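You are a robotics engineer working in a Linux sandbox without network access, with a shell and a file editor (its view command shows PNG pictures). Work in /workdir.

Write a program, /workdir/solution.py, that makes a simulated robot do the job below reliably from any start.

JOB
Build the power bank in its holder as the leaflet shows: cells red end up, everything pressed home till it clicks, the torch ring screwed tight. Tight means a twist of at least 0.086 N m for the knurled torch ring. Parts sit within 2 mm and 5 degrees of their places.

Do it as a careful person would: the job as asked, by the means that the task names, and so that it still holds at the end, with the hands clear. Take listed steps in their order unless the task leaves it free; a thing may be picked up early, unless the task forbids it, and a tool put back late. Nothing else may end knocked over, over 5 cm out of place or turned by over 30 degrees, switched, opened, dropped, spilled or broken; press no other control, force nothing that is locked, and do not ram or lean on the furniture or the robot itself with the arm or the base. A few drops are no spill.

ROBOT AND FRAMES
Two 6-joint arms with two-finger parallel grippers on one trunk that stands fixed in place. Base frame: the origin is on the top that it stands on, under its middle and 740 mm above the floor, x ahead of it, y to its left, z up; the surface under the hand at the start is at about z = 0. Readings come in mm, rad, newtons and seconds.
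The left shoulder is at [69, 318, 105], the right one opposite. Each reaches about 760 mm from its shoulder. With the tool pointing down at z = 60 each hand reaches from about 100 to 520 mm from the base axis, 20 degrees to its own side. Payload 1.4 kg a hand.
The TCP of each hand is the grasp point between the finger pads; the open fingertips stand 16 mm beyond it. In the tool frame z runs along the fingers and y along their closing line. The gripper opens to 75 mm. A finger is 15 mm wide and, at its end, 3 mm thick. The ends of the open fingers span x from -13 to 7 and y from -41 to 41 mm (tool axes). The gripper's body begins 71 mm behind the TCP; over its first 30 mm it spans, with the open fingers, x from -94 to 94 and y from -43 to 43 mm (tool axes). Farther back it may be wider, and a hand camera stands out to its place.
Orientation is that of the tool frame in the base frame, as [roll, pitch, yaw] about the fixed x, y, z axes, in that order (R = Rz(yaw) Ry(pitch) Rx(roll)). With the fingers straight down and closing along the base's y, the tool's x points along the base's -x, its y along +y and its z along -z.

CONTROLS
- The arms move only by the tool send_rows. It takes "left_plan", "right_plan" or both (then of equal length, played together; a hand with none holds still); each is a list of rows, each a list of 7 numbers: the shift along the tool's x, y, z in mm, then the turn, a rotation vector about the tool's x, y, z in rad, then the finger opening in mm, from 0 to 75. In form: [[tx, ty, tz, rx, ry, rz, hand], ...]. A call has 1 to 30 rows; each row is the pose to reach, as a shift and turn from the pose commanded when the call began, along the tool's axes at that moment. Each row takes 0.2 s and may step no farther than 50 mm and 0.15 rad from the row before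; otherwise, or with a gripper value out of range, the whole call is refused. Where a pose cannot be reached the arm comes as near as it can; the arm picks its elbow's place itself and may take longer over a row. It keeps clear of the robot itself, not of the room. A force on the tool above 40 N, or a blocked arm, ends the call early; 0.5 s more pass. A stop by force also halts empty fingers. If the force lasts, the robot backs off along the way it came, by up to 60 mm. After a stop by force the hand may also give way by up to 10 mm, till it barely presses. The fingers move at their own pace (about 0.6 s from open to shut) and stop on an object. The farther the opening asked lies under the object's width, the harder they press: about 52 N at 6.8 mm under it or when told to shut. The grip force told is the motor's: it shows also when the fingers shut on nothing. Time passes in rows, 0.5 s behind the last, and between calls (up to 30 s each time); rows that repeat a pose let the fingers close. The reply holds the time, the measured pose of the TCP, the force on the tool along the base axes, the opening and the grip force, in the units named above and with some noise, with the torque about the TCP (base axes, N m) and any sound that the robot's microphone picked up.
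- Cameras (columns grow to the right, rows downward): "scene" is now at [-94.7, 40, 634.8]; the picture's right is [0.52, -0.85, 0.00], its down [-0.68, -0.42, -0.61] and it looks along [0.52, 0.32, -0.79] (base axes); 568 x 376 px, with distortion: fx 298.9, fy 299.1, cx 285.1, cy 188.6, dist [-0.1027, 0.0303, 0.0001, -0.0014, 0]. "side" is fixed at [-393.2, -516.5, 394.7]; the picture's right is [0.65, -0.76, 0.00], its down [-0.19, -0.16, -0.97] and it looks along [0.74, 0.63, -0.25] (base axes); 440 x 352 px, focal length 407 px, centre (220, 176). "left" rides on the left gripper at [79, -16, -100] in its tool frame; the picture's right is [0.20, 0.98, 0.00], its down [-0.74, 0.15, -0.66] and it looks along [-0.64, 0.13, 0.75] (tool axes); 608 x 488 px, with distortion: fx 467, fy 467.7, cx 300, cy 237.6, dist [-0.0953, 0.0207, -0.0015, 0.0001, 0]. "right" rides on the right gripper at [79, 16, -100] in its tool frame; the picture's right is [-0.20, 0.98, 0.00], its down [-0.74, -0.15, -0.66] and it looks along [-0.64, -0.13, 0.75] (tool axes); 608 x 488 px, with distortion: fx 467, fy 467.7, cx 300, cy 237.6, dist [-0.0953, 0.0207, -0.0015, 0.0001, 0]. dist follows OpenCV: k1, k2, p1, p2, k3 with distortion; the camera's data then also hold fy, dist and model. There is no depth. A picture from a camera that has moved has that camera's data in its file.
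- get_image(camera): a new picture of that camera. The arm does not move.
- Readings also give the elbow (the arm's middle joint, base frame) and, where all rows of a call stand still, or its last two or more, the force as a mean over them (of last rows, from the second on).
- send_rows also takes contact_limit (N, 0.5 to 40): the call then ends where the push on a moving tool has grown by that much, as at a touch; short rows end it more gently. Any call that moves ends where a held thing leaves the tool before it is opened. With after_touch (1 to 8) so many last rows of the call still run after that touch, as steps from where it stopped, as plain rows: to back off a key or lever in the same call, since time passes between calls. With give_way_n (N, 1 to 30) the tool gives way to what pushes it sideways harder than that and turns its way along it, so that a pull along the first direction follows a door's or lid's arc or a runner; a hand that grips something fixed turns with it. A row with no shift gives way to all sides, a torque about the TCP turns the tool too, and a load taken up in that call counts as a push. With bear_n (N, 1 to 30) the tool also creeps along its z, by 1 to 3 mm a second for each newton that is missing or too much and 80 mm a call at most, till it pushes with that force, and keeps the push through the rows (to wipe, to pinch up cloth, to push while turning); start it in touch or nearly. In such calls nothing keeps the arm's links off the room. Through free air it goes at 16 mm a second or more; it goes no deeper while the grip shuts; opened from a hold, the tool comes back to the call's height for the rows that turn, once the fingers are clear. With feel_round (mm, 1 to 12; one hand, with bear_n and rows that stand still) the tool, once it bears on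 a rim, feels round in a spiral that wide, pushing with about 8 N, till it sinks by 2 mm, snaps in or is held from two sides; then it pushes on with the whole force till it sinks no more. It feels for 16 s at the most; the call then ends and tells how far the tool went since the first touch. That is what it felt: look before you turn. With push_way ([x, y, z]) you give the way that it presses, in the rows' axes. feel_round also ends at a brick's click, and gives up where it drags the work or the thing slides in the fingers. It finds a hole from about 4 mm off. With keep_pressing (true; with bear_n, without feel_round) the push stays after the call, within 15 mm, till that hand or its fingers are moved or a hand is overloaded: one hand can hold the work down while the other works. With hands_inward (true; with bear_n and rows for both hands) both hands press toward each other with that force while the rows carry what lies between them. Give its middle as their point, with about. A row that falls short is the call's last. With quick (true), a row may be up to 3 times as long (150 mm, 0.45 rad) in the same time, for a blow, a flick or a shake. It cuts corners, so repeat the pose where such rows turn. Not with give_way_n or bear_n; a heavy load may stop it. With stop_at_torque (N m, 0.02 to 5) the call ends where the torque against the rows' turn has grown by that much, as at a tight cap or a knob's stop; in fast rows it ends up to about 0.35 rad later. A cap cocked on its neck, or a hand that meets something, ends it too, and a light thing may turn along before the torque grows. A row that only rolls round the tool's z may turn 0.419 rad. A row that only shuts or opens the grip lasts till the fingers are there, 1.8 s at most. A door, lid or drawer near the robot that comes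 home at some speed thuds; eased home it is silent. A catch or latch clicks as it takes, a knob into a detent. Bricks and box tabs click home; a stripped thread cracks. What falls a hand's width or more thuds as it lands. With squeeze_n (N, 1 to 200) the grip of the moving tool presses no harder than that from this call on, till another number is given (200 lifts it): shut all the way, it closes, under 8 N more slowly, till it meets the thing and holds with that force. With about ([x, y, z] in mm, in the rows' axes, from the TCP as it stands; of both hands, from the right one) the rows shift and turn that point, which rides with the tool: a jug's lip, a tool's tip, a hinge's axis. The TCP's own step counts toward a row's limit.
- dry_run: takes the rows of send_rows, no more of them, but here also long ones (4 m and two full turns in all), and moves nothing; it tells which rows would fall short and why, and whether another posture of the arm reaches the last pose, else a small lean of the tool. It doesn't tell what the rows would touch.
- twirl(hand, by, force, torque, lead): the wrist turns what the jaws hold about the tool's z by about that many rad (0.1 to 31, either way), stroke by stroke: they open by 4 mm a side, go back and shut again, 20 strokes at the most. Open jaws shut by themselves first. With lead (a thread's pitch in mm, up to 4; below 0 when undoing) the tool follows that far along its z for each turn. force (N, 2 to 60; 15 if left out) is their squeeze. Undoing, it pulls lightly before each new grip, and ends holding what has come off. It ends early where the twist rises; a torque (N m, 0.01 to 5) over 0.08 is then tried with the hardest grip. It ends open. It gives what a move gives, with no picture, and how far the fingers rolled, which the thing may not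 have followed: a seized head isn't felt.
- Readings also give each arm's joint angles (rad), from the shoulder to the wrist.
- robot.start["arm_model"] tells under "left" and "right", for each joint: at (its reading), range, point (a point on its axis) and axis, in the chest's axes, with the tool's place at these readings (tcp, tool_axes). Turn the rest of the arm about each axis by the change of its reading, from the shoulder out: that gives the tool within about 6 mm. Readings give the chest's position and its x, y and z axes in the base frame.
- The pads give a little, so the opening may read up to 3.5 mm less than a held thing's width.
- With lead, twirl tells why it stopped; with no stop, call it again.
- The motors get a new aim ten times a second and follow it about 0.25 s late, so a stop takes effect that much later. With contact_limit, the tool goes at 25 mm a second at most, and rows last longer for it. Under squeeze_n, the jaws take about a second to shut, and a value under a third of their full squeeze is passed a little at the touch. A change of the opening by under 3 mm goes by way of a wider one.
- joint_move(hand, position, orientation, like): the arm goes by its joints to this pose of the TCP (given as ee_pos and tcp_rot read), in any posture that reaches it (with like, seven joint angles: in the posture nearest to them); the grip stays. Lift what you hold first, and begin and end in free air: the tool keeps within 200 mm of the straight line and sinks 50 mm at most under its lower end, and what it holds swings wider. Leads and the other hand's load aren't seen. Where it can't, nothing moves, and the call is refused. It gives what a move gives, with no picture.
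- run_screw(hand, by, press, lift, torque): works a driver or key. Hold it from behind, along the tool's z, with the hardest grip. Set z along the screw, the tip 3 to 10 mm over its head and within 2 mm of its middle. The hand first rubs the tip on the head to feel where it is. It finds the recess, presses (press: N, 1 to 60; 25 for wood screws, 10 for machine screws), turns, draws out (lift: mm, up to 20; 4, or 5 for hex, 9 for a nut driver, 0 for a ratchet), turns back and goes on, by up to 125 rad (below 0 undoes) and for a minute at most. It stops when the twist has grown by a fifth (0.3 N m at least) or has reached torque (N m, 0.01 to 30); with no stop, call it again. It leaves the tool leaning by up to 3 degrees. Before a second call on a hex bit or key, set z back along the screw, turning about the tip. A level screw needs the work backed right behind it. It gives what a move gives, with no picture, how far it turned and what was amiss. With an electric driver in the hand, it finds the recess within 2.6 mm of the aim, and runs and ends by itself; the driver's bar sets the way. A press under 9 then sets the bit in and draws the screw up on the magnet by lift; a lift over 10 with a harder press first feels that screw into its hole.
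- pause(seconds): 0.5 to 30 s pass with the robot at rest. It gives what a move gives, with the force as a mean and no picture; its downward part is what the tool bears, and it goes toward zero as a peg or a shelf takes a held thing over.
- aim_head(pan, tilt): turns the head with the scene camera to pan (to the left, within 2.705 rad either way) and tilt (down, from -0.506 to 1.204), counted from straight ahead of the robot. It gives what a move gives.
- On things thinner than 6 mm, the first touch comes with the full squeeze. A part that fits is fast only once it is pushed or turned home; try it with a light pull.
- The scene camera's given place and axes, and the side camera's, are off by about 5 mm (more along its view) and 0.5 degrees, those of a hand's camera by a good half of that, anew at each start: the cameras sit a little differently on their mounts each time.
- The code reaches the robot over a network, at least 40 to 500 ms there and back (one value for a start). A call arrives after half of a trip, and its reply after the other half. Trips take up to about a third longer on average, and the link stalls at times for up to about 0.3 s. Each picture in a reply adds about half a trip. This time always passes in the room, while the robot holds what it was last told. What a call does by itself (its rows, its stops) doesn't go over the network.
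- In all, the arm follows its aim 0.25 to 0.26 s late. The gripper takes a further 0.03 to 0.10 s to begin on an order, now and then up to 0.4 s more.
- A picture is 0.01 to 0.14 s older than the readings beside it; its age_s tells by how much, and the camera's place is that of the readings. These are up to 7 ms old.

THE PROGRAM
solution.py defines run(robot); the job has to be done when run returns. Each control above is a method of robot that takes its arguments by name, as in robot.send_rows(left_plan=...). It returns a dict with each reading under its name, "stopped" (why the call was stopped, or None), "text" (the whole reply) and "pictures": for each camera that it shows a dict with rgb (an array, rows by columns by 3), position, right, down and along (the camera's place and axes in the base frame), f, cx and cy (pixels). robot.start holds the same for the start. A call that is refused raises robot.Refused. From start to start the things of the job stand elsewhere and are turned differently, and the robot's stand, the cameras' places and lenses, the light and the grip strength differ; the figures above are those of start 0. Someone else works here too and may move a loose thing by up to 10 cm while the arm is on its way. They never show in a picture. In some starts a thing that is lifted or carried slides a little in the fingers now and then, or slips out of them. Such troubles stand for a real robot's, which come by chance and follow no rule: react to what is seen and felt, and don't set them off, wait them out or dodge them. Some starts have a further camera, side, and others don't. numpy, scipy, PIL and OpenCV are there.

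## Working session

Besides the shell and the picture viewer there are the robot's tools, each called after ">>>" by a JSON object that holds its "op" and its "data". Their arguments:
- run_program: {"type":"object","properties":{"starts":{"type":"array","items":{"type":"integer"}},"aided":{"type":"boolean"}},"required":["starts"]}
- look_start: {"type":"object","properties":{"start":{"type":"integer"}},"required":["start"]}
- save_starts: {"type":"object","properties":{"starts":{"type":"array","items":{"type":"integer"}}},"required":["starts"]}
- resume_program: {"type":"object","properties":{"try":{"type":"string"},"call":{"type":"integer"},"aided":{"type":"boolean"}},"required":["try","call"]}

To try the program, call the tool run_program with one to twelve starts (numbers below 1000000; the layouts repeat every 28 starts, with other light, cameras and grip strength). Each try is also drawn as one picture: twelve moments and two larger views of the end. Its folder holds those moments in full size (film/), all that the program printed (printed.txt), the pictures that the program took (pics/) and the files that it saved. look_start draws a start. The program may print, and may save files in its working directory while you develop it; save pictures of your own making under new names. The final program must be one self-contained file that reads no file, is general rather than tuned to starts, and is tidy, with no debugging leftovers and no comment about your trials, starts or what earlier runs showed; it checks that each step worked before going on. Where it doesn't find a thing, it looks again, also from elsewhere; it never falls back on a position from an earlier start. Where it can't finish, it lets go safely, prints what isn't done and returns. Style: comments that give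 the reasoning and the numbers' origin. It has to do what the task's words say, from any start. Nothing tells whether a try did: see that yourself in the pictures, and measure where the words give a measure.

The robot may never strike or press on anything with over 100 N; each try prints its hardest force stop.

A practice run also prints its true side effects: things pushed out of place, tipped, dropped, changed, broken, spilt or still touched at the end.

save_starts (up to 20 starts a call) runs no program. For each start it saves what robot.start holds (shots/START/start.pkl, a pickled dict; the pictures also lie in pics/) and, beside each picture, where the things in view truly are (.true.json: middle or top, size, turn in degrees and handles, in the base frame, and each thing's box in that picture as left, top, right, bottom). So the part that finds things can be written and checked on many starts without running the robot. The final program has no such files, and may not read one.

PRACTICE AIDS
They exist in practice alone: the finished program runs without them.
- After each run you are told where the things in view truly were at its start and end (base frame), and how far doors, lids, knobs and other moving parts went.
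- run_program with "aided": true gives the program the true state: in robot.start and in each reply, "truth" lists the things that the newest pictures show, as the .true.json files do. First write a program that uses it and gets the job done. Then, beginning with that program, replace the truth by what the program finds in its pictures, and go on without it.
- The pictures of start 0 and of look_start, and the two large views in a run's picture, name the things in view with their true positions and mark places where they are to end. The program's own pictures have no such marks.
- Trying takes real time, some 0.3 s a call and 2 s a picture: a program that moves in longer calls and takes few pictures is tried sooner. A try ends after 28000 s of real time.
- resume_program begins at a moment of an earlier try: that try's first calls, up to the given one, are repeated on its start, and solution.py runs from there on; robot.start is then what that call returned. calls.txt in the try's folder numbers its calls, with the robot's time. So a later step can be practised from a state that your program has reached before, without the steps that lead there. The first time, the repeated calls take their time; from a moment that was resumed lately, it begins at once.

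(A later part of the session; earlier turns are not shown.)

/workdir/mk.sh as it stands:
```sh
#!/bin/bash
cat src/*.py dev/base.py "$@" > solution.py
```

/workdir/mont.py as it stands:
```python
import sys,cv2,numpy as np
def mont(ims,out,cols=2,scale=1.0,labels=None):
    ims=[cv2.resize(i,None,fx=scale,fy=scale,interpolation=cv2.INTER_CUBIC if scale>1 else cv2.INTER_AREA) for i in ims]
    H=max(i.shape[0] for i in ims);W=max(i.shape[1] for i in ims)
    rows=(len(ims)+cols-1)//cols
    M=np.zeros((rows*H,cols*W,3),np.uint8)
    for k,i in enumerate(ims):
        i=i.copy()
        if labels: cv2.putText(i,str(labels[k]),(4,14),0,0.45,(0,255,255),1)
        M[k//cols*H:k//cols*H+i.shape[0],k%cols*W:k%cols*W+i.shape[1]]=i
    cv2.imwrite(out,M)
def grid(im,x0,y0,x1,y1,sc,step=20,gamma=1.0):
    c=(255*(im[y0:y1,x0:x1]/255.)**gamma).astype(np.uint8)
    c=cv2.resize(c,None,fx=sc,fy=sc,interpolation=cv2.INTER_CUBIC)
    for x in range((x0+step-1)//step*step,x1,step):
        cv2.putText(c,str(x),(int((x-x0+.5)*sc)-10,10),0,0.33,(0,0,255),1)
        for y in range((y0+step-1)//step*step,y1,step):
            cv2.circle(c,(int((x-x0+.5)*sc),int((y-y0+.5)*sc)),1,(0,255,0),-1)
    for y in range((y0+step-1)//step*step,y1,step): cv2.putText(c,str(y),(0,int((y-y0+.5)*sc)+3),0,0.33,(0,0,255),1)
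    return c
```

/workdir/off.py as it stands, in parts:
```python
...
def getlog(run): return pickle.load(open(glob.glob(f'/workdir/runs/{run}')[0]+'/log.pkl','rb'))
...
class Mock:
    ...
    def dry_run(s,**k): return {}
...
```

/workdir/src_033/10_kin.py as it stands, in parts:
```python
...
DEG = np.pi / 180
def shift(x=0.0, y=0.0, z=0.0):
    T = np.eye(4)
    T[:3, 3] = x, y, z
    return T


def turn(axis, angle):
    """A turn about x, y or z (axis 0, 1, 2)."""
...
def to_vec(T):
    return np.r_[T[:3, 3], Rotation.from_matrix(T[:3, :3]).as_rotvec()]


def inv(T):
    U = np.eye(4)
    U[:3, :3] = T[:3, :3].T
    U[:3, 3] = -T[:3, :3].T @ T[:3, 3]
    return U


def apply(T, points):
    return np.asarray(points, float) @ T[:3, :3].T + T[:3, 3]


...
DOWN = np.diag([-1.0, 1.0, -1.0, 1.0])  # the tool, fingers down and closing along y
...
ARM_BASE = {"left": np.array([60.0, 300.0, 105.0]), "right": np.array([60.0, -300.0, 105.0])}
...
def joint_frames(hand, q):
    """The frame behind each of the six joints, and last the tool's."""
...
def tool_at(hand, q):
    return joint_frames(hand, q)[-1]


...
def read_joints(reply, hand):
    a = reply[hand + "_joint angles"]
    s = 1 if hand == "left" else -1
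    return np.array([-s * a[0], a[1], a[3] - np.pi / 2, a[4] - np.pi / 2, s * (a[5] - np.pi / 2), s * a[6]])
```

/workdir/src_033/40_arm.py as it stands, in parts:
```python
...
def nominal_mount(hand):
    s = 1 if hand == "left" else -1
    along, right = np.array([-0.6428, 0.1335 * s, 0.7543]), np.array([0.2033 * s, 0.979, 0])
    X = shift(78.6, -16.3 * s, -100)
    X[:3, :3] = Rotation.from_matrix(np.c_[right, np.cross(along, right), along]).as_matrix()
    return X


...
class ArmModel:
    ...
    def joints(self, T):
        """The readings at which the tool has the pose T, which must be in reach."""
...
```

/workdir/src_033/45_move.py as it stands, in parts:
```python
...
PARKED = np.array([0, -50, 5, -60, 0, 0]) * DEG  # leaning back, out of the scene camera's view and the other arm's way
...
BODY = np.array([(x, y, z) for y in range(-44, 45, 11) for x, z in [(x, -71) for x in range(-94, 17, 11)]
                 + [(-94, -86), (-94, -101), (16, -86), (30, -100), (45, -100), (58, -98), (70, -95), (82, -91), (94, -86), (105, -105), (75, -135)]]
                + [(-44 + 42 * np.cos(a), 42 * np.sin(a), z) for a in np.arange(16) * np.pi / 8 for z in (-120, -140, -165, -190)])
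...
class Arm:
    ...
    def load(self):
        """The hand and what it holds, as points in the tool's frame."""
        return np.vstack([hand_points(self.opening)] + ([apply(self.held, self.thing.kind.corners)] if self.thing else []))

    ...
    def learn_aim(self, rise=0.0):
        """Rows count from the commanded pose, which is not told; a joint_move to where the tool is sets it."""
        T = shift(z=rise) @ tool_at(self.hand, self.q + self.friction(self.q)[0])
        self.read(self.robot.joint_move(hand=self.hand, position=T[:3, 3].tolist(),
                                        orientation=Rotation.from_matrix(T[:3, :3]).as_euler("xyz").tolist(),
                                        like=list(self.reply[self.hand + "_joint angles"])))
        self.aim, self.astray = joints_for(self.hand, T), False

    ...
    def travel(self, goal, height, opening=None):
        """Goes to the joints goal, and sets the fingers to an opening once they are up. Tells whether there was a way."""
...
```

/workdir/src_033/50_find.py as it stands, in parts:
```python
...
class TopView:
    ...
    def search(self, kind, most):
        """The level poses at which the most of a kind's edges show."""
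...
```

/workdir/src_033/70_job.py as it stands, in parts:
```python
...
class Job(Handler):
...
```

```bash
cd /workdir; cat > t50.py <<'EOF'
from off import *
def gap(h,q):
    F=joint_frames(h,q);P=apply(inv(F[1])@F[6],BODY);d=np.hypot(P[:,0],np.maximum(abs(P[:,1])-15,0));d=np.hypot(d,P[:,2]-np.clip(P[:,2],0,264));i=d.argmin()
    return np.r_[d[i],BODY[i],P[i]]
o=[];big=[]
for run in sorted(glob.glob('runs/02[589]*')+glob.glob('runs/03[0123]*')):
    for n,name,k,r in getlog(run[5:])[0]:
        if name!='send_rows': continue
        q=read_joints(r,'left');st=str(r.get('stopped'))+' '.join(str(v) for a,v in r.items() if 'out of reach' in a)
        if "robot's body" in st: print(run[5:],n,(q/DEG).round(),gap('left',q).round(),st[-90:-40])
        else: o.append(np.r_[gap('left',q),q/DEG,n])
        if 'follow' in r and r['follow'][5] and '033_start44' not in run:
            g,q=r['follow'][:2];h=r['follow'][4];d=(tool_at(h,q)-tool_at(h,g))[:3,3]
            if np.linalg.norm(d)>8: big.append(f"{run[5:]}#{n} {d.round()} z{tool_at(h,g)[2,3]:.0f} F{np.round(r[h+'_ft_force'])}")
o=np.array(o);o=o[np.argsort(o[:,0])];print(o[:60:4].round());print('\n'.join(big))
EOF
python3 t50.py
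```

```text
032_start38 1285 [-53.   9.  40. -18.  -5.  10.] [  33.  105.   44. -105.   33.   12.   84.] Nonerow 2 (row 2: the arm would meet the ro
032_start38 1286 [-53.   9.  39. -18.  -5.  10.] [  34.  105.   44. -105.   34.   12.   85.] Nonerow 2 (row 2: the arm would meet the rob
033_start38 979 [-53.  11.  33.  -7.  -5.  10.] [  40.  105.   44. -105.   40.   12.  127.] he arm was blocked (arm near the robot's body); th
033_start38 1116 [-52.   5.  33.  -6.  -5.   9.] [  39.  105.   44. -105.   39.   15.  127.] he arm was blocked (arm near the robot's body); th
033_start38 1257 [-52.  10.  32.  -5.  -6.   8.] [  40.  105.   44. -105.   40.   17.  130.] he arm was blocked (arm near the robot's body); th
033_start38 1398 [-53.   9.  33.  -7.  -5.   9.] [  39.  105.   44. -105.   39.   14.  127.] he arm was blocked (arm near the robot's body); th
033_start38 1549 [-52.   6.  33.  -7.  -5.   8.] [  38.  105.   44. -105.   38.   17.  126.] he arm was blocked (arm near the robot's body); th
033_start38 1670 [-52.   6.  33.  -7.  -6.   8.] [  39.  105.   44. -105.   39.   17.  126.] he arm was blocked (arm near the robot's body); th
033_start38 1799 [-52.   7.  33.  -6.  -6.   8.] [  39.  105.   44. -105.   39.   17.  128.] he arm was blocked (arm near the robot's body); th
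033_start38 1940 [-52.  12.  33.  -8.  -6.   8.] [  40.  105.   44. -105.   40.   17.  123.] he arm was blocked (arm near the robot's body); th
[[   7.   94.   44.  -86.    7.   18.   69.    5.  -24.   47.  -15.   -2.   10.  372.]
 [  21.   94.   44.  -86.   21.   11.  100.    1.  -37.   40.   -7.    0.   14.  360.]
 [  25.  105.   44. -105.   25.  -15.  100.  -36.  -14.   41.  -14.   -7.   19.  387.]
 [  28.  105.   33. -105.   28.   15.  108. -124.  -18.   40.  -11.   -3.    6.  882.]
 [  31.  105.   44. -105.   30.   23.  120. -126.  -29.   38.   -8.   -2.    7.  878.]
 [  33.   94.   44.  -86.   33.   -6.  111.  -60.  -33.   35.   -5.   -2.   19. 1241.]
 [  33.   94.   44.  -86.   33.   -6.  112.  -60.  -33.   35.   -5.   -2.   19. 1926.]
 [  34.  105.   44. -105.   34.  -16.  124.  -36.  -15.   36.   -8.   -7.   20.  389.]
 [  36.   94.   44.  -86.   35.  -23.   97.  -42.  -24.   36.   -9.   -1.   26.  420.]
 [  40.  105.   44. -105.   33.  -39.   39.   41.   -5.   46.  -32.   -6.   28.  119.]
 [  42.  105.   44. -105.   42.   -5.  133.  -78.  -25.   31.   -6.   -1.   18.  298.]
 [  42.  105.   44. -105.   42.   -5.  133.  -78.  -25.   31.   -6.   -1.   18.  891.]
 [  43.  105.   44. -105.   43.   -5.  132.  -78.  -25.   31.   -6.   -1.   18.  805.]
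 [  43.  105.   44. -105.   43.   -5.  133.  -77.  -25.   31.   -6.   -2.   17.  215.]
 [  43.  105.   44. -105.   43.   -4.  131.  -78.  -24.   31.   -6.   -2.   17. 1850.]]
028_start29#950 [-1. -0. -8.] z338 F[ 0.  1. -1.]
028_start33#468 [ -1.  -2. -14.] z133 F[6. 5. 0.]
028_start33#525 [20. -7.  7.] z136 F[-4.  1. -2.]
028_start33#529 [14. -7. 11.] z113 F[ 8. -3.  1.]
028_start33#534 [ 0. -0. 10.] z63 F[ 6. -2.  2.]
028_start33#537 [16. -7. -2.] z89 F[-8.  4. -6.]
028_start33#574 [8. 4. 5.] z134 F[-12.  -6.  -6.]
029_start29#125 [-1.  0. -9.] z100 F[-5. -0. -3.]
029_start35#36 [ 1. 14. -2.] z257 F[ 1.  2. -2.]
029_start35#39 [12.  3.  5.] z338 F[ 1.  1. -1.]
029_start35#51 [  7. -13.   6.] z338 F[ 2. -4.  3.]
029_start35#54 [ 4. -9.  5.] z257 F[-0. -2.  0.]
029_start35#60 [ 8. -5.  6.] z338 F[-2. -0. -5.]
029_start35#89 [ 42. -23.  -1.] z131 F[-3.  2. -7.]
029_start35#94 [39. 27. 16.] z129 F[-14. -10. -12.]
029_start35#114 [ 38. -21.   7.] z134 F[-0. -0. -6.]
029_start35#124 [ 33. -17.  15.] z133 F[-14.   7. -11.]
029_start35#131 [ 31. -15.   3.] z134 F[-2.  2. -6.]
029_start35#135 [ 60. -34.  32.] z128 F[-24.  14. -18.]
029_start35#140 [ 52. -31.   8.] z149 F[ 6. -4.  3.]
029_start35#143 [ 10.  -4. -28.] z338 F[ 0. -1.  1.]
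029_start35#149 [ 58. -32.  13.] z133 F[-11.   6.  -6.]
029_start35#152 [  9.  -4. -25.] z338 F[-1. -0.  0.]
029_start35#157 [ 55. -30.   7.] z132 F[-8.  3. -5.]
029_start35#160 [  8.  -5. -29.] z338 F[-0.  1. -0.]
029_start35#166 [ 56. -31.   5.] z133 F[ 4. -2.  2.]
029_start35#169 [  9.  -3. -25.] z338 F[ 0. -1.  0.]
029_start35#174 [ 58. -32.  14.] z132 F[-12.   7.  -6.]
029_start35#177 [  9.  -3. -29.] z338 F[-2.  2. -4.]
029_start35#183 [ 53. -30.   6.] z132 F[-10.   6.  -6.]
029_start35#186 [  8.  -4. -30.] z338 F[-0.  2. -2.]
029_start35#191 [ 57. -31.  10.] z133 F[-10.   5.  -5.]
029_start35#196 [ 35. -22. -50.] z257 F[4. 2. 1.]
029_start35#199 [ 36. -23. -66.] z257 F[ 1. -0. -1.]
029_start35#202 [ 58. -35. -79.] z190 F[0. 0. 0.]
030_start38#508 [ -6. -17.  27.] z111 F[-5. -2. 15.]
030_start38#510 [-10. -25.  11.] z103 F[-3. -4.  4.]
030_start38#512 [-15. -12.   5.] z96 F[-1. -1.  2.]
030_start38#514 [-14.  -9.   4.] z98 F[-2. -2.  1.]
030_start38#516 [-13.  -8.   7.] z94 F[-1.  1.  2.]
030_start38#517 [-13.  -8.   7.] z93 F[-3. -1.  1.]
030_start38#518 [-13.  -8.   6.] z93 F[-1.  1.  2.]
030_start38#519 [-13.  -8.   6.] z93 F[-3. -2.  0.]
030_start38#520 [-12.  -8.   6.] z93 F[-3. -2.  2.]
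030_start38#524 [-14.  -8.   3.] z98 F[-4. -3. -1.]
030_start38#526 [-13.  -8.   2.] z98 F[-3. -1. -2.]
030_start38#528 [-13.  -7.   5.] z95 F[-5. -2.  1.]
030_start38#529 [-13.  -7.   5.] z95 F[-5. -2.  0.]
030_start38#530 [-13.  -7.   5.] z95 F[-2. -0.  1.]
030_start38#531 [-13.  -7.   5.] z95 F[-3. -1.  0.]
030_start38#532 [-12.  -7.   5.] z95 F[-2. -2.  1.]
030_start38#536 [-13.  -8.   4.] z98 F[2. 2. 1.]
030_start38#538 [-12.  -7.   6.] z96 F[-2. -0.  1.]
030_start38#539 [-12.  -7.   5.] z96 F[-4. -1.  1.]
030_start38#540 [-12.  -7.   6.] z96 F[-3. -1.  1.]
030_start38#541 [-12.  -7.   6.] z96 F[-3. -0.  0.]
030_start38#542 [-12.  -7.   5.] z96 F[-4. -2.  1.]
030_start38#546 [-13.  -7.   4.] z98 F[-2.  0.  0.]
030_start38#548 [-12.  -6.   4.] z97 F[-5. -3.  1.]
030_start38#549 [-12.  -6.   5.] z97 F[-4. -3.  1.]
030_start38#550 [-12.  -6.   5.] z97 F[-4. -2. -0.]
030_start38#551 [-12.  -6.   5.] z97 F[-4. -2.  0.]
030_start38#552 [-12.  -6.   5.] z97 F[-5. -3.  1.]
030_start38#556 [-12.  -6.   3.] z98 F[-4. -2. -2.]
030_start38#558 [-12.  -6.   5.] z96 F[-2. -2.  1.]
030_start38#559 [-12.  -6.   5.] z96 F[-4. -1.  0.]
030_start38#560 [-12.  -6.   5.] z96 F[-3. -2.  1.]
030_start38#561 [-12.  -6.   5.] z96 F[-5. -5.  0.]
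030_start38#562 [-11.  -6.   5.] z96 F[-2. -1.  2.]
030_start38#566 [-12.  -7.   4.] z98 F[-2. -1. -1.]
030_start38#568 [-11.  -6.   5.] z96 F[-3. -2.  0.]
030_start38#569 [-11.  -6.   5.] z96 F[-4. -2. -0.]
030_start38#570 [-11.  -6.   5.] z96 F[-4. -1.  1.]
030_start38#571 [-11.  -6.   5.] z96 F[-4. -3.  1.]
030_start38#572 [-11.  -6.   5.] z96 F[-3. -2. -0.]
030_start38#576 [-11.  -7.   3.] z97 F[-4. -3. -1.]
030_start38#578 [-11.  -6.   5.] z96 F[-4. -3.  0.]
030_start38#579 [-11.  -6.   5.] z96 F[-2. -1. -0.]
030_start38#580 [-11.  -6.   5.] z96 F[-3. -2.  0.]
030_start38#581 [-10.  -6.   5.] z96 F[-4. -2.  1.]
030_start38#582 [-10.  -6.   5.] z96 F[-3. -3.  1.]
030_start38#586 [-11.  -7.   4.] z97 F[-3. -1. -1.]
030_start38#588 [-10.  -7.   6.] z95 F[-3. -1.  0.]
030_start38#589 [-10.  -7.   6.] z95 F[-2. -2.  1.]
030_start38#590 [-10.  -6.   6.] z95 F[-2. -2.  0.]
030_start38#591 [-10.  -6.   5.] z95 F[-2. -1. -0.]
030_start38#592 [-10.  -6.   5.] z95 F[-2. -2.  1.]
030_start38#596 [-11.  -7.   4.] z97 F[-4. -3. -2.]
030_start38#598 [-10.  -6.   5.] z96 F[-5. -7. -1.]
030_start38#599 [-10.  -6.   5.] z96 F[-6. -4. -0.]
030_start38#600 [-10.  -6.   5.] z96 F[-5. -3.  0.]
030_start38#601 [-10.  -6.   5.] z96 F[-3. -2.  0.]
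030_start38#602 [-10.  -6.   5.] z96 F[-7. -5. -1.]
030_start38#606 [-11.  -7.   4.] z97 F[-2. -2. -1.]
030_start38#608 [-10.  -7.   6.] z95 F[-1.  1.  0.]
030_start38#609 [-10.  -6.   5.] z95 F[-2. -0.  1.]
030_start38#610 [-10.  -6.   5.] z95 F[-1. -0.  0.]
030_start38#611 [-10.  -6.   5.] z96 F[-3. -2.  1.]
030_start38#612 [-11.  -6.   5.] z96 F[-4. -2.  1.]
030_start38#616 [-11.  -7.   4.] z97 F[-4. -2. -0.]
030_start38#618 [-10.  -6.   5.] z96 F[-4. -2.  1.]
030_start38#619 [-11.  -6.   5.] z96 F[-3. -2.  0.]
030_start38#620 [-10.  -6.   5.] z96 F[-4. -2.  1.]
030_start38#621 [-10.  -6.   5.] z96 F[-4. -0.  1.]
030_start38#622 [-10.  -6.   5.] z96 F[-4. -2.  0.]
030_start38#626 [-10.  -6.   4.] z96 F[-3. -2.  0.]
030_start38#628 [-10.  -6.   5.] z96 F[-4. -3.  1.]
030_start38#629 [-10.  -6.   5.] z96 F[-3. -1.  1.]
030_start38#630 [-10.  -6.   5.] z96 F[-3. -2. -0.]
030_start38#631 [-10.  -6.   5.] z96 F[-4. -3. -1.]
030_start38#632 [-10.  -6.   5.] z96 F[-3. -2.  0.]
030_start38#639 [13. -7. 45.] z81 F[-3.  7. 20.]
030_start38#670 [9. 2. 3.] z257 F[-3. -1. -4.]
030_start38#682 [8. 4. 3.] z257 F[-2. -1. -3.]
030_start38#713 [4. 7. 1.] z257 F[-0.  1.  1.]
030_start38#722 [-0.  9.  1.] z257 F[ 1. -1. -0.]
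030_start38#746 [ 3. -1.  8.] z51 F[-2.  0.  4.]
030_start38#774 [ 2. -0. 20.] z27 F[-1.  0. 24.]
031_start3#266 [-0. -1. 12.] z29 F[-1.  0. 10.]
031_start3#272 [ 1. -1. 13.] z32 F[-2.  0. 10.]
031_start3#276 [-0. -4. 16.] z31 F[ 0.  0. 10.]
031_start3#277 [-2. -5.  8.] z38 F[0. 1. 5.]
031_start3#282 [ 0. -4. 18.] z32 F[ 0.  2. 11.]
031_start3#299 [ 2.  1. 10.] z29 F[-0.  2. 10.]
031_start3#303 [ 1. -1. 12.] z30 F[-1.  0. 10.]
031_start3#309 [ 2. -2. 13.] z33 F[-0.  1. 10.]
031_start3#310 [-2. -4.  8.] z36 F[0. 1. 6.]
031_start3#315 [ 0. -3. 15.] z34 F[-2. -1. 12.]
031_start3#331 [ 2.  2. -9.] z50 F[ 2.  3. -0.]
031_start3#334 [ 2. -1.  9.] z29 F[ 0.  1. 10.]
031_start3#339 [ 1. -1. 10.] z31 F[-1. -1. 10.]
031_start3#345 [-0. -3. 12.] z32 F[-2. -0. 10.]
031_start3#361 [  2.   3. -10.] z50 F[ 1. -1. -0.]
031_start3#364 [ 1. -2.  8.] z30 F[-1. -1.  9.]
031_start3#368 [ 0. -1.  9.] z31 F[ 1.  4. 10.]
031_start3#374 [-0. -2.  9.] z33 F[-2.  0.  9.]
031_start3#390 [  2.   5. -11.] z51 F[1. 1. 1.]
031_start3#399 [ 0. -2.  8.] z31 F[-2. -1.  9.]
031_start3#405 [ 0. -3. 10.] z32 F[ 0.  2. 10.]
031_start3#407 [  2.   4. -10.] z68 F[ 0.  2. -2.]
031_start3#432 [ 9. -2. -5.] z95 F[ 2. -1. -0.]
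031_start3#434 [ 8. -1. -3.] z81 F[ 3. -0.  2.]
031_start3#450 [-3.  5.  7.] z510 F[ 0. -3.  2.]
032_start24#569 [-2. -6. 12.] z108 F[-0. -2.  8.]
032_start24#744 [-4.  1. -7.] z41 F[ 3. -1. -3.]
```

```bash
cd /workdir; cat > t50.py <<'EOF'
from off import *
def gap(h,q):
    F=joint_frames(h,q);P=(inv(F[1])@F[6]@nominal_mount(h))[:3,3];return np.r_[np.hypot(*P[:2]),P]
o=[];big=[]
for run in sorted(glob.glob('runs/02[589]*')+glob.glob('runs/03[0123]*')):
    last=-9
    for n,name,k,r in getlog(run[5:])[0]:
        if name!='send_rows': continue
        q=read_joints(r,'left');st=str(r.get('stopped'))+' '.join(str(v) for a,v in r.items() if 'out of reach' in a)
        if "robot's body" in st:
            if n<1400: print(run[5:],n,(q/DEG).round(),gap('left',q).round(),st[-90:-40])
        elif gap('left',q)[0]<85: o.append(np.r_[gap('left',q),q/DEG,n,int(run[5:8]),int(run[14:])])
o=np.array(o);o=o[np.argsort(o[:,0])];print(len(o));print(o[:42:3].round())
EOF
python3 t50.py
```

```text
032_start38 1285 [-53.   9.  40. -18.  -5.  10.] [ 79.  67. -43.  71.] Nonerow 2 (row 2: the arm would meet the ro
032_start38 1286 [-53.   9.  39. -18.  -5.  10.] [ 80.  68. -43.  72.] Nonerow 2 (row 2: the arm would meet the rob
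033_start38 979 [-53.  11.  33.  -7.  -5.  10.] [ 85.  73. -43. 111.] he arm was blocked (arm near the robot's body); th
033_start38 1116 [-52.   5.  33.  -6.  -5.   9.] [ 81.  70. -41. 111.] he arm was blocked (arm near the robot's body); th
033_start38 1257 [-52.  10.  32.  -5.  -6.   8.] [ 81.  71. -39. 116.] he arm was blocked (arm near the robot's body); th
033_start38 1398 [-53.   9.  33.  -7.  -5.   9.] [ 82.  70. -42. 110.] he arm was blocked (arm near the robot's body); th
29
[[  53.   37.  -39.   69.    5.  -24.   47.  -15.   -2.   10.  372.   28.   33.]
 [  58.   49.  -31.   81. -124.  -18.   42.  -13.   -3.    5.  884.   33.   44.]
 [  63.   49.  -39.   92.    5.  -25.   41.   -9.   -2.   10.  373.   28.   33.]
 [  66.   57.  -34.  101. -126.  -29.   38.   -8.   -2.    7.  878.   33.   44.]
 [  71.   68.  -21.  115.  -64.  -25.   32.   -5.   -1.    2. 1098.   32.   38.]
 [  72.   69.  -21.  115.  -63.  -25.   32.   -5.   -1.    1.  776.   32.   38.]
 [  76.   76.    9.  110.   34.  -16.   29.   -7.  -15.  -20.   23.   33.   44.]
 [  80.   67.  -43.   62.  -53.   10.   41.  -21.   -5.   10. 1284.   32.   38.]
 [  81.   78.  -22.   92.   70.  -18.   32.  -13.    0.    3.  151.   33.   44.]
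 [  84.   82.  -19.   89.    3.  -17.   32.  -14.   -2.    0.  108.   31.    9.]]
```

```bash
cd /workdir; cat > dev/probe.py <<'EOF'
import re
def main(robot):
    j=Job(robot);arm=j.arms[0];arm.learn_aim(15);j.travel(arm,PARKED)
    az=-52*DEG;B=shift(60,300)@turn(2,az)
    P=lambda r,z,p,y:B@shift(r,0,z)@turn(2,y*DEG)@turn(1,p*DEG)@DOWN
    j.travel(arm,arm.joints(P(200,125,10,0)))
    def limit(z,p,y,op):
        o=inv(tool_at('left',arm.aim));rs=[200,180,165]+list(range(156,70,-4))
        r=robot.dry_run(left_plan=[[*to_vec(o@P(r,z,p,y)).tolist(),op] for r in rs]);s=next((v for k,v in r.items() if 'fall short' in k),None)
        return '  ok' if s is None else f"{rs[int(re.search(r'[0-9]+',s)[0])-1]:3d}"+('b' if "body" in s else 'j')
    import builtins;lg=log;globals()['log']=lambda *a:0
    for p,y,op in [(p,y,36) for p in (0,15,30,45) for y in (0,-35,35,-80,80)]+[(30,0,0),(30,0,75)]:
        lg(p,y,op,*[limit(z,p,y,op) for z in (20,35,50,65,80,110)])
EOF
./mk.sh dev/probe.py
```

```text
(no output)
```

>>> {"op": "run_program", "data": {"starts": [38], "aided": true}}

```text
start 38: the program ran to its end; ended at 43 s after 137 calls; force stops 0; side effects: none; picture: runs/034_start38/film.png
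truly, at the start (base frame, mm): blue contact plate middle [329.0, 591.0, 13.0], turned -91.0 degrees; red contact plate middle [403.0, 587.0, 13.0], turned -95.0 degrees; torch reflector middle [110.0, 202.0, 5.0], turned -51.0 degrees; grey cell spacer middle [210.0, 280.0, 5.0], turned 105.0 degrees; lithium cell middle [255.0, 146.0, 37.0], turned -88.0 degrees; lithium cell middle [256.0, 106.0, 37.0], turned -41.0 degrees; lithium cell middle [257.0, 66.0, 37.0], turned 6.0 degrees; lithium cell middle [162.0, 58.0, 33.0], turned -177.0 degrees; lithium cell middle [177.0, 99.0, 33.0], turned 98.0 degrees; lithium cell middle [307.0, 217.0, 33.0], turned -58.0 degrees; lithium cell middle [414.0, 106.0, 33.0], turned -98.0 degrees; lithium cell middle [319.0, 84.0, 37.0], turned 101.0 degrees; lithium cell middle [321.0, 44.0, 37.0], turned 148.0 degrees; lithium cell middle [323.0, 4.0, 37.0], turned -165.0 degrees; orange cell spacer middle [431.0, 10.0, 8.0], turned 41.0 degrees; power bank board middle [188.0, 563.0, 7.0], turned -101.0 degrees
truly, at the end (base frame, mm): blue contact plate middle [329.0, 591.0, 13.0], turned -91.0 degrees; red contact plate middle [403.0, 587.0, 13.0], turned -95.0 degrees; torch reflector middle [110.0, 202.0, 5.0], turned -51.0 degrees; grey cell spacer middle [210.0, 280.0, 5.0], turned 105.0 degrees; lithium cell middle [255.0, 146.0, 37.0], turned -88.0 degrees; lithium cell middle [256.0, 106.0, 37.0], turned -41.0 degrees; lithium cell middle [257.0, 66.0, 37.0], turned 6.0 degrees; lithium cell middle [162.0, 58.0, 33.0], turned -177.0 degrees; lithium cell middle [177.0, 99.0, 33.0], turned 98.0 degrees; lithium cell middle [307.0, 217.0, 33.0], turned -58.0 degrees; lithium cell middle [414.0, 106.0, 33.0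], turned -98.0 degrees; lithium cell middle [319.0, 84.0, 37.0], turned 101.0 degrees; lithium cell middle [321.0, 44.0, 37.0], turned 148.0 degrees; lithium cell middle [323.0, 4.0, 37.0], turned -165.0 degrees; orange cell spacer middle [431.0, 10.0, 8.0], turned 41.0 degrees; blue metal sleeve middle [585.0, 24.0, 40.0], turned 122.0 degrees
```

```bash
cd /workdir; cat runs/034*/log.txt | cut -c1-200; grep -v dry_run runs/033_start54/log.txt | awk '/=== blue/,0' | head -24 | cut -c1-170
```

```text
0 0 36 156b 156b 148b 136b 120b  92b
0 -35 36 144b 140b 132b 124b 108b  88b
0 35 36  84b  84b  84b  84b  84b  84b
0 -80 36 144b 140b 132b 128b 116b 104b
0 80 36 124b 128b 128b 124b 116b 108b
15 0 36 128b 124b 112b 104b  96b  76b
15 -35 36 128b 124b 124b 124b  92b  88b
15 35 36  76b  80b  84b  84b  80b  88b
15 -80 36 144b 140b 136b 128b 112b 100b
15 80 36 116b 120b 120b 116b 112b 104b
30 0 36  96b 104b 108b 108b  80b 200j
30 -35 36 120b 124b 128b 128b  84b 200j
30 35 36  72b  80b  84b  84b  80b 200j
30 -80 36 148b 144b 140b 132b 108b 100b
30 80 36 100b 112b 120b 120b 108b 100b
45 0 36  92b 200j 200j 200j 200j 200j
45 -35 36 116b 124b 128b 200j 200j 200j
45 35 36   ok  84b  88b 200j 200j 200j
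45 -80 36 180b 165b 156b 156b 140b 120j
45 80 36  84b 116b 124b 120b 104b 120j
30 0 0  96b 104b 108b 108b  80b 200j
30 0 75  96b 104b 108b 108b  80b 200j
=== blue contact plate t 154.8 call 89
 inspect True [305.84 669.93  13.07  -0.53  -1.07 123.23] moved [-1.09  0.05 -0.09] things 21
 grip 1.6 left [ 0.  0. -2.  0.  0.  0.] 60.0 q [ 60.38  46.87 -29.49 -18.83   1.35  64.98]
 close 0.93 169 [-0.5   0.89  0.49  0.56 -0.14 -0.11]
 lined 0 [0.78 0.2  0.12]
 lined 2 [1.04 1.14 0.19]
 lined 1 [0.76 0.89 0.2 ]
 at [-0.    0.78 -1.46 -0.37  0.12  0.1 ]
 held 0.91 151 [-0.34 -0.03 -0.7   0.32  0.13  0.21] 42.2
DROP [305.91 670.25  39.96]
TROUBLE dropped [('persist', 2182), ('put_in', 2266), ('put_in', 2079), ('fetch', 2263)]
 inspect True [306.77 670.94  13.08  -0.31  -0.96 123.06] moved [ 0.23 -0.65  1.08] things 21
 grip 1.6 left [ 0.  0. -2.  0.  0.  0.] 60.0 q [ 60.26  47.43 -30.49 -18.29   1.53  64.93]
 close 0.93 163 [-1.68 -0.01  0.33  0.15  0.08 -0.16]
 lined 0 [ 0.17  0.04 -0.2 ]
 at [-0.16  0.09 -0.89  0.34 -0.01 -0.2 ]
TROUBLE the fingers missed the blue contact plate [('persist', 2182), ('put_in', 2266), ('put_in', 2079), ('fetch', 2260), ('fetch', 1901), ('take', 1818), ('pick', 1721)
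 inspect True [331.28 688.2   10.53   6.5    9.89 122.07] moved [23.59 18.67 -2.87] things 21
 make way blue contact plate
TROUBLE the blue contact plate cannot be gripped where it lies [('persist', 2182), ('put_in', 2266), ('put_in', 2079), ('fetch', 2260), ('fetch', 1905), ('make_way', 1869
 inspect True [331.82 686.73   9.85   6.51  10.81 121.72] moved [ 0.53 -1.47 -0.68] things 21
 make way blue contact plate
TROUBLE the blue contact plate cannot be gripped where it lies [('persist', 2182), ('put_in', 2266), ('put_in', 2079), ('fetch', 2260), ('fetch', 1905), ('make_way', 1869
 inspect True [331.47 686.53   9.5    6.6   10.86 121.75] moved [-0.35 -0.2  -0.35] things 21
```

```bash
cd /workdir; cat > t50.py <<'EOF'
import json,glob,numpy as np
for n in range(28):
    seen={}
    for f in glob.glob(f'shots/{n}/pics/*.true.json'):
        d=json.load(open(f));d=d if isinstance(d,list) else d.get('things',d)
        for t in d:
            c=t.get('centre') or t.get('middle')
            if c: seen[(t['name'],tuple(c))]=t
    o=[]
    for (name,c),t in seen.items():
        for b in (300,-300):
            r=np.hypot(c[0]-60,c[1]-b)
            if r<170 and any(w in name for w in('lithium','spacer','plate','board','sleeve','torch','bank')): o.append(f"{name[-14:]} {'LR'[b<0]} r{r:.0f} az{np.degrees(np.arctan2(c[1]-b,c[0]-60)):.0f}")
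    if o: print(n,'; '.join(o))
EOF
python3 t50.py; cat > dev/probe.py <<'EOF'
import re
def main(robot):
    j=Job(robot);lg=log;globals()['log']=lambda *a:0
    for k,az,ps in ((0,-52,(0,20)),(0,40,(0,)),(1,52,(0,))):
        arm=j.arms[k];arm.learn_aim(15);j.travel(arm,PARKED)
        B=shift(*ARM_BASE[arm.hand][:2])@turn(2,az*DEG)
        P=lambda r,z,p,y:B@shift(r,0,z)@turn(2,y*DEG)@turn(1,p*DEG)@DOWN
        j.travel(arm,arm.joints(P(200,125,10,0)))
        def limit(z,p,y):
            o=inv(tool_at(arm.hand,arm.aim));rs=[200,180,170]+list(range(164,70,-4))
            r=robot.dry_run(**{arm.hand+'_plan':[[*to_vec(o@P(r,z,p,y)).tolist(),36] for r in rs]});s=next((v for k,v in r.items() if 'fall short' in k),None)
            return '  ok' if s is None else f"{rs[int(re.search(r'[0-9]+',s)[0])-1]:3d}"+('b' if "body" in s else 'j')
        for p in ps:
            for z in (20,55): lg(k,f'{az:3d} {p:2d} {z:3d}',*[limit(z,p,y) for y in range(-105,106,15)])
EOF
./mk.sh dev/probe.py
```

```text
0 ey cell spacer L r133 az21
1 ey cell spacer L r163 az-53; lithium cell R r153 az34; lithium cell R r131 az20; lithium cell R r118 az2
2 lithium cell L r128 az-57; lithium cell L r167 az-59
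4 orch reflector L r150 az-27
5 lithium cell L r86 az-6; lithium cell L r167 az-24
6 lithium cell R r116 az23
7 lithium cell L r131 az-39; lithium cell L r168 az-45
8 ey cell spacer L r147 az31; lithium cell L r162 az-34
9 ey cell spacer L r160 az35; lithium cell L r166 az0; lithium cell L r154 az-42
10 orch reflector L r110 az-63; ey cell spacer L r151 az-8
11 ge cell spacer L r138 az6
12 orch reflector L r146 az-15; ey cell spacer L r151 az37
13 orch reflector L r81 az13; wer bank board L r146 az44
14 orch reflector L r151 az-16
15 orch reflector L r94 az25
16 lithium cell L r145 az-40; lithium cell L r108 az-132
17 orch reflector L r125 az39
18 orch reflector R r154 az-48; lithium cell R r163 az-21; ge cell spacer R r137 az58
19 orch reflector L r147 az4
20 ey cell spacer L r170 az-45; lithium cell R r151 az6; lithium cell R r130 az-8
21 lithium cell L r165 az-18; lithium cell L r162 az-32
22 orch reflector L r118 az-34
23 ey cell spacer L r162 az-20
24 orch reflector L r117 az24; lithium cell L r114 az-55
25 lithium cell L r154 az-18; lithium cell L r161 az-33
26 lithium cell L r157 az29; lithium cell L r143 az14; lithium cell L r140 az-2; lithium cell L r148 az-18; lithium cell L r118 az-51
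27 orch reflector R r104 az-56
```

>>> {"op": "run_program", "data": {"starts": [38], "aided": true}}

```text
start 38: the program ran to its end; ended at 70 s after 137 calls; force stops 0; side effects: none; picture: runs/035_start38/film.png
truly, at the start (base frame, mm): blue contact plate middle [329.0, 591.0, 13.0], turned -91.0 degrees; red contact plate middle [403.0, 587.0, 13.0], turned -95.0 degrees; torch reflector middle [110.0, 202.0, 5.0], turned -51.0 degrees; grey cell spacer middle [210.0, 280.0, 5.0], turned 105.0 degrees; lithium cell middle [255.0, 146.0, 37.0], turned -88.0 degrees; lithium cell middle [256.0, 106.0, 37.0], turned -41.0 degrees; lithium cell middle [257.0, 66.0, 37.0], turned 6.0 degrees; lithium cell middle [162.0, 58.0, 33.0], turned -177.0 degrees; lithium cell middle [177.0, 99.0, 33.0], turned 98.0 degrees; lithium cell middle [307.0, 217.0, 33.0], turned -58.0 degrees; lithium cell middle [414.0, 106.0, 33.0], turned -98.0 degrees; lithium cell middle [319.0, 84.0, 37.0], turned 101.0 degrees; lithium cell middle [321.0, 44.0, 37.0], turned 148.0 degrees; lithium cell middle [323.0, 4.0, 37.0], turned -165.0 degrees; orange cell spacer middle [431.0, 10.0, 8.0], turned 41.0 degrees; power bank board middle [188.0, 563.0, 7.0], turned -101.0 degrees
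truly, at the end (base frame, mm): blue contact plate middle [329.0, 591.0, 13.0], turned -91.0 degrees; red contact plate middle [403.0, 587.0, 13.0], turned -95.0 degrees; torch reflector middle [110.0, 202.0, 5.0], turned -51.0 degrees; grey cell spacer middle [210.0, 280.0, 5.0], turned 105.0 degrees; lithium cell middle [255.0, 146.0, 37.0], turned -88.0 degrees; lithium cell middle [256.0, 106.0, 37.0], turned -41.0 degrees; lithium cell middle [257.0, 66.0, 37.0], turned 6.0 degrees; lithium cell middle [162.0, 58.0, 33.0], turned -177.0 degrees; lithium cell middle [177.0, 99.0, 33.0], turned 98.0 degrees; lithium cell middle [307.0, 217.0, 33.0], turned -58.0 degrees; lithium cell middle [414.0, 106.0, 33.0], turned -98.0 degrees; lithium cell middle [319.0, 84.0, 37.0], turned 101.0 degrees; lithium cell middle [321.0, 44.0, 37.0], turned 148.0 degrees; lithium cell middle [323.0, 4.0, 37.0], turned -165.0 degrees; orange cell spacer middle [431.0, 10.0, 8.0], turned 41.0 degrees; power bank board middle [188.0, 563.0, 7.0], turned -101.0 degrees
```

```bash
cd /workdir; cat runs/035*/log.txt | cut -c1-200; cat > t50.py <<'EOF'
from off import *
L,V=getlog('033_start54')
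for n,name,k,r in L:
    if 93<=n<=122:
        if name=='send_rows' and n>108 or k.get('squeeze_n'): print(n,r.get('left_ee_pos'), r.get('left_ft_force'),r['left_grip_width'],k)
        if name=='get_image': print('    ',n,[(t['centre'],t['yaw'],t['tilt']) for t in r.get('truth',[]) if 'blue con' in t['name']])
print([(i,v['tag'][:4],v['n']) for i,v in enumerate(V) if v['n']>88])
EOF
python3 t50.py; cat show.py
```

```text
0 -52  0  20 164b 152b 140b 140b 136b 152b 160b 160b 132b 100b  96b 112b 124b 132b 140b
0 -52  0  55 128b 132b 132b 128b 128b 140b 148b 144b 108b  80b  96b 116b 124b 124b 132b
0 -52 20  20 170b 152b 144b 140b 128b 124b 124b 116b  96b  76b   ok  84b 108b 120b 136b
0 -52 20  55 144b 140b 132b 128b 128b 124b 116b 108b  96b  88b  80b  96b 112b 124b 132b
0  40  0  20 132b 124b 120b 112b 120b 152b 160b 160b 132b 116b 120b 120b 124b 136b 148b
0  40  0  55 132b 124b 124b 116b 108b 140b 148b 144b 108b 104b 108b 116b 124b 124b 132b
1  52  0  20 140b 132b 124b 112b  96b 100b 132b 160b 160b 152b 136b 140b 140b 152b 164b
1  52  0  55 132b 124b 124b 116b  96b  84b 108b 144b 148b 140b 128b 128b 132b 132b 132b
     93 [([313.0, 668.0, 13.0], -58.0, 0)]
     97 [([313.0, 668.0, 13.0], -58.0, 0)]
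105 [313.9, 674.5, 30.0] [-0.1, -0.1, 0.1] 42.2 {'squeeze_n': 200}
     107 [([314.0, 669.0, 40.0], -58.0, 0)]
109 [315.6, 675.4, 67.6] [-7.2, -11.5, -3.5] 50.4 {}
110 [315.5, 676.4, 67.8] [0.8, 1.7, 0.5] 0.2 {}
111 [315.7, 676.7, 113.0] [-1.3, -1.8, -0.8] 0.2 {}
114 [333.5, 640.4, 113.0] [-1.2, -1.9, -0.9] 74.8 {}
     115 [([314.0, 669.0, 13.0], -58.0, 0)]
118 [314.6, 676.2, 46.7] [1.3, 2.1, 0.6] 60.3 {}
     119 [([314.0, 669.0, 13.0], -58.0, 0)]
120 [317.1, 673.9, 29.1] [-5.7, -9.5, -2.5] 60.3 {}
121 [316.4, 673.9, 33.8] [-2.0, -3.3, -0.3] 0.0 {'squeeze_n': 200}
122 [318.0, 674.7, 31.7] [-0.8, -1.4, 0.8] 59.9 {}
[(25, 'surv', 89), (26, 'blue', 93), (27, 'blue', 97), (28, 'blue', 107), (29, 'blue', 115), (30, 'blue', 119), (31, 'blue', 128), (32, 'blue', 132), (33, 'blue', 135), (34, 'blue', 138), (35, 'blue', 141), (36, 'blue', 144)]
from off import *
import sys
run=sys.argv[1];V=getlog(run)[1];size=int(sys.argv[3]) if len(sys.argv)>3 else 500
s=sys.argv[2]
if s.startswith('#'):
    a,b=(list(map(int,s[1:].split('-')))*2)[:2];sel=[i for i,v in enumerate(V) if a<=v['n']<=b]
else: sel=eval(s)
crop=len(sys.argv)>4 and 'c' in sys.argv[4];plain=len(sys.argv)>4 and 'p' in sys.argv[4]
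ims=[];lab=[];seen=set()
for i in sel:
    v=V[i]
    if plain and v['n'] in seen: continue
    seen.add(v['n']);p=topic(v);lab.append(f"{i%len(V)} {v['tag']} #{v['n']}")
    K={k.name:k for k in KINDS}
    if 'fit' in v and not plain:
        if v['tag']=='fix':
            b=Bench.__new__(Bench);b.built=[Thing(K[n],T) for n,T in v['built']];sh=b.work_edges
        else: sh=holder_edges if v['tag']=='holder' else K[v['tag']].edges
        ims.append(draw(p,sh,v['fit'],None,size=size,crop=crop))
    else: ims.append(cv2.resize(p.rgb[::-1,::-1,::-1],None,fx=size/608,fy=size/608))
mont(ims,'v/a.png',min(int(sys.argv[5]) if len(sys.argv)>5 else 3,len(ims)),1,lab)
```

```bash
cd /workdir; cat > t50.py <<'EOF'
from off import *
L,V=getlog('033_start54')
for n,name,k,r in L:
    if 90<=n<=122 and name=='send_rows':
        q=read_joints(r,'left')/DEG;f=r.get('follow')
        print(n,r['clock'],r['left_ee_pos'][2],q[1:4], r.get('left_ft_force'),r['left_grip_width'], *((f[0][1:4]/DEG,f[2][1:4]/DEG,f[3][1:4]/DEG) if f else ()))
for run in sorted(glob.glob('runs/03[023]*')):
    L=[l for l in getlog(run[5:])[0] if l[1]=='send_rows']
    print(run[5:],[round(b[3]['left_ee_pos'][2]-a[3]['left_ee_pos'][2],1) for a,b in zip(L,L[1:]) if b[2].get('squeeze_n')==200][:22])
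EOF
python3 t50.py; grep errors runs/033_start54/log.txt
```

```text
92 162.3 111.8 [ 38.5  -34.48  -8.12] [-3.1, -4.2, -1.9] 75.0 [ 39.27 -36.16  -7.55] [ 5.44 -3.92  0.49] [ 0.61 -0.51  0.52]
96 168.7 36.0 [ 47.38 -32.3  -15.69] [4.0, 7.1, 1.5] 59.7 [ 46.74 -32.42 -15.73] [-0.19  4.33 -4.19] [-0.5   0.43 -0.5 ]
98 171.1 25.1 [ 47.21 -29.5  -18.38] [4.2, 8.4, 0.7] 59.7 [ 47.14 -30.09 -18.07] [-0.14  1.1  -1.21] [-0.92  0.35 -0.56]
99 172.9 29.4 [ 46.93 -29.9  -17.92] [2.0, 3.1, 0.5] 59.7 [ 46.8  -29.51 -18.45] [-0.43  0.    0.  ] [-0.96 -0.41  0.26]
100 174.8 30.8 [ 46.93 -30.3  -18.32] [1.7, 4.6, -0.1] 59.7 [ 46.92 -29.92 -18.21] [ 0.    0.   -0.33] [-0.04 -0.41 -0.39]
101 176.6 30.2 [ 46.98 -30.18 -17.58] [-1.1, -2.6, -0.7] 59.7 [ 46.92 -30.29 -17.89] [0.   0.   0.44] [-0.04 -0.41  0.93]
102 178.5 29.3 [ 47.21 -30.41 -17.41] [-1.2, -1.9, -0.6] 59.7 [ 47.2  -30.2  -17.67] [0.23 0.   0.  ] [ 0.91 -0.41  0.22]
103 180.3 30.3 [ 47.21 -30.7  -17.41] [-5.6, -8.6, -2.0] 59.7 [ 47.21 -30.39 -17.81] [ 0.    0.   -0.47] [-0.04 -0.41 -0.36]
104 182.2 29.8 [ 47.38 -30.93 -17.18] [-4.4, -8.1, -1.6] 59.7 [ 47.5  -30.7  -17.32] [0.27 0.   0.  ] [ 0.9  -0.41  0.16]
105 183.9 30.0 [ 47.38 -30.93 -17.29] [-0.1, -0.1, 0.1] 42.2
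106 186.2 56.9 [ 47.73 -37.57 -10.99] [-2.7, -4.7, -1.6] 42.2 [ 47.48 -36.98 -11.33] [ 0.08 -1.61  1.55] [ 0.94 -0.94  0.82]
108 188.2 57.0 [ 47.73 -37.57 -10.99] [-0.9, -1.9, -0.9] 50.4
109 190.1 67.6 [ 47.9 -40.5  -8.7] [-7.2, -11.5, -3.5] 50.4 [ 47.96 -39.88  -9.03] [ 0.26 -2.28  2.04] [ 0.93 -0.93  0.83]
110 191.5 67.8 [ 47.9  -40.38  -8.81] [0.8, 1.7, 0.5] 0.2
111 194.0 113.0 [ 44.4  -44.68  -5.2 ] [-1.3, -1.8, -0.8] 0.2 [ 44.58 -44.87  -5.04] [ 0.99 -4.31  3.35] [ 0.92 -0.91  0.83]
114 197.4 113.0 [ 39.59 -36.49  -7.72] [-1.2, -1.9, -0.9] 74.8 [ 39.69 -36.86  -7.26] [-2.35  3.92 -0.96] [-0.95  0.16 -0.5 ]
118 204.0 46.7 [ 46.52 -33.11 -15.29] [1.3, 2.1, 0.6] 60.3 [ 47.33 -33.48 -15.16] [-0.25  4.43 -4.23] [-0.95  0.03 -0.4 ]
120 206.4 29.1 [ 46.98 -30.01 -18.38] [-5.7, -9.5, -2.5] 60.3 [ 47.44 -30.58 -18.04] [ 0.48  1.27 -1.38] [ 0.94 -0.07 -0.38]
121 207.9 33.8 [ 46.93 -30.7  -17.52] [-2.0, -3.3, -0.3] 0.0
122 209.3 31.7 [ 47.1  -30.7  -17.98] [-0.8, -1.4, 0.8] 59.9
030_start24 [0.0, -0.1, 0.1, 0.0, -0.1, 0.1, -0.2, 0.6, -0.1, 0.0, 0.0, 0.1, 0.0]
030_start35 [-0.1, 0.0, -0.4, 0.0, -0.1, 0.0, -0.1, 0.0, -0.2, -0.1, 0.2, 0.0, 0.0, 0.1, -0.2, 1.8, 0.0, -0.2, 0.3]
030_start38 [-0.2, -0.1, -0.1, -0.2, 0.0, 0.0, 0.0, 0.0, -0.1, 0.0, 0.1, 0.0, 0.9, -0.1, -0.3]
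032_start0 [0.0, 0.0, 0.0, 0.0, 0.0, -0.1, -0.2, -0.1, -0.1, -0.3, -0.1, -0.5, -0.1, 0.1, -0.2, -1.2, -0.2, 0.2, 0.0, 0.3, 0.1]
032_start24 [-0.2, 0.0, -0.1, -0.1, 0.0, 0.0, -0.1, 0.3, 0.0, 0.0, 0.1, 0.0, 0.0, -0.1, -0.7, -0.1, 0.2, 0.0, 0.1, 0.2, 0.1, 0.0]
032_start38 [0.2, -0.1, 0.0, -0.1, 0.0, -0.2, -0.1, -0.1, -0.1, -0.1, 0.2, 0.1, -0.3, 0.0, -0.1, 0.6, 0.0, -0.3, 0.0, 0.0, 0.8, 0.1]
033_start38 [-0.1, -0.1, 0.0, 0.0, 0.0, 0.0, -1.1, 0.2, -0.1, 0.0, -0.2, 0.2, -0.1, -0.1, -0.1, 0.1, -0.3, -0.1, -0.4, -0.1, 0.2, 0.1]
033_start44 [0.0, 0.0, 0.1, 0.0, -0.6, -0.3, 0.0, 0.2, 0.0, 0.0, 0.0, 0.0, 0.0, 0.3, -0.1, 0.0, 0.0, 0.0, -0.1]
033_start54 [0.2, 4.7]
errors left [-0.  -0.2 -0.1 -0.2 -0.2  0.3  1.4  0.2 -0.4  0.2 -1.1 -1.3  0.6  0.3  0.8 -0.9 -0.2  0.1 -0.1  0.4 -0.8 -0.3 -0.4  0.7  0.7 -0.6  0.4  0.2 -0.8 -0.5] [260.31 478.69   0.     0.     0.    91.05]
```

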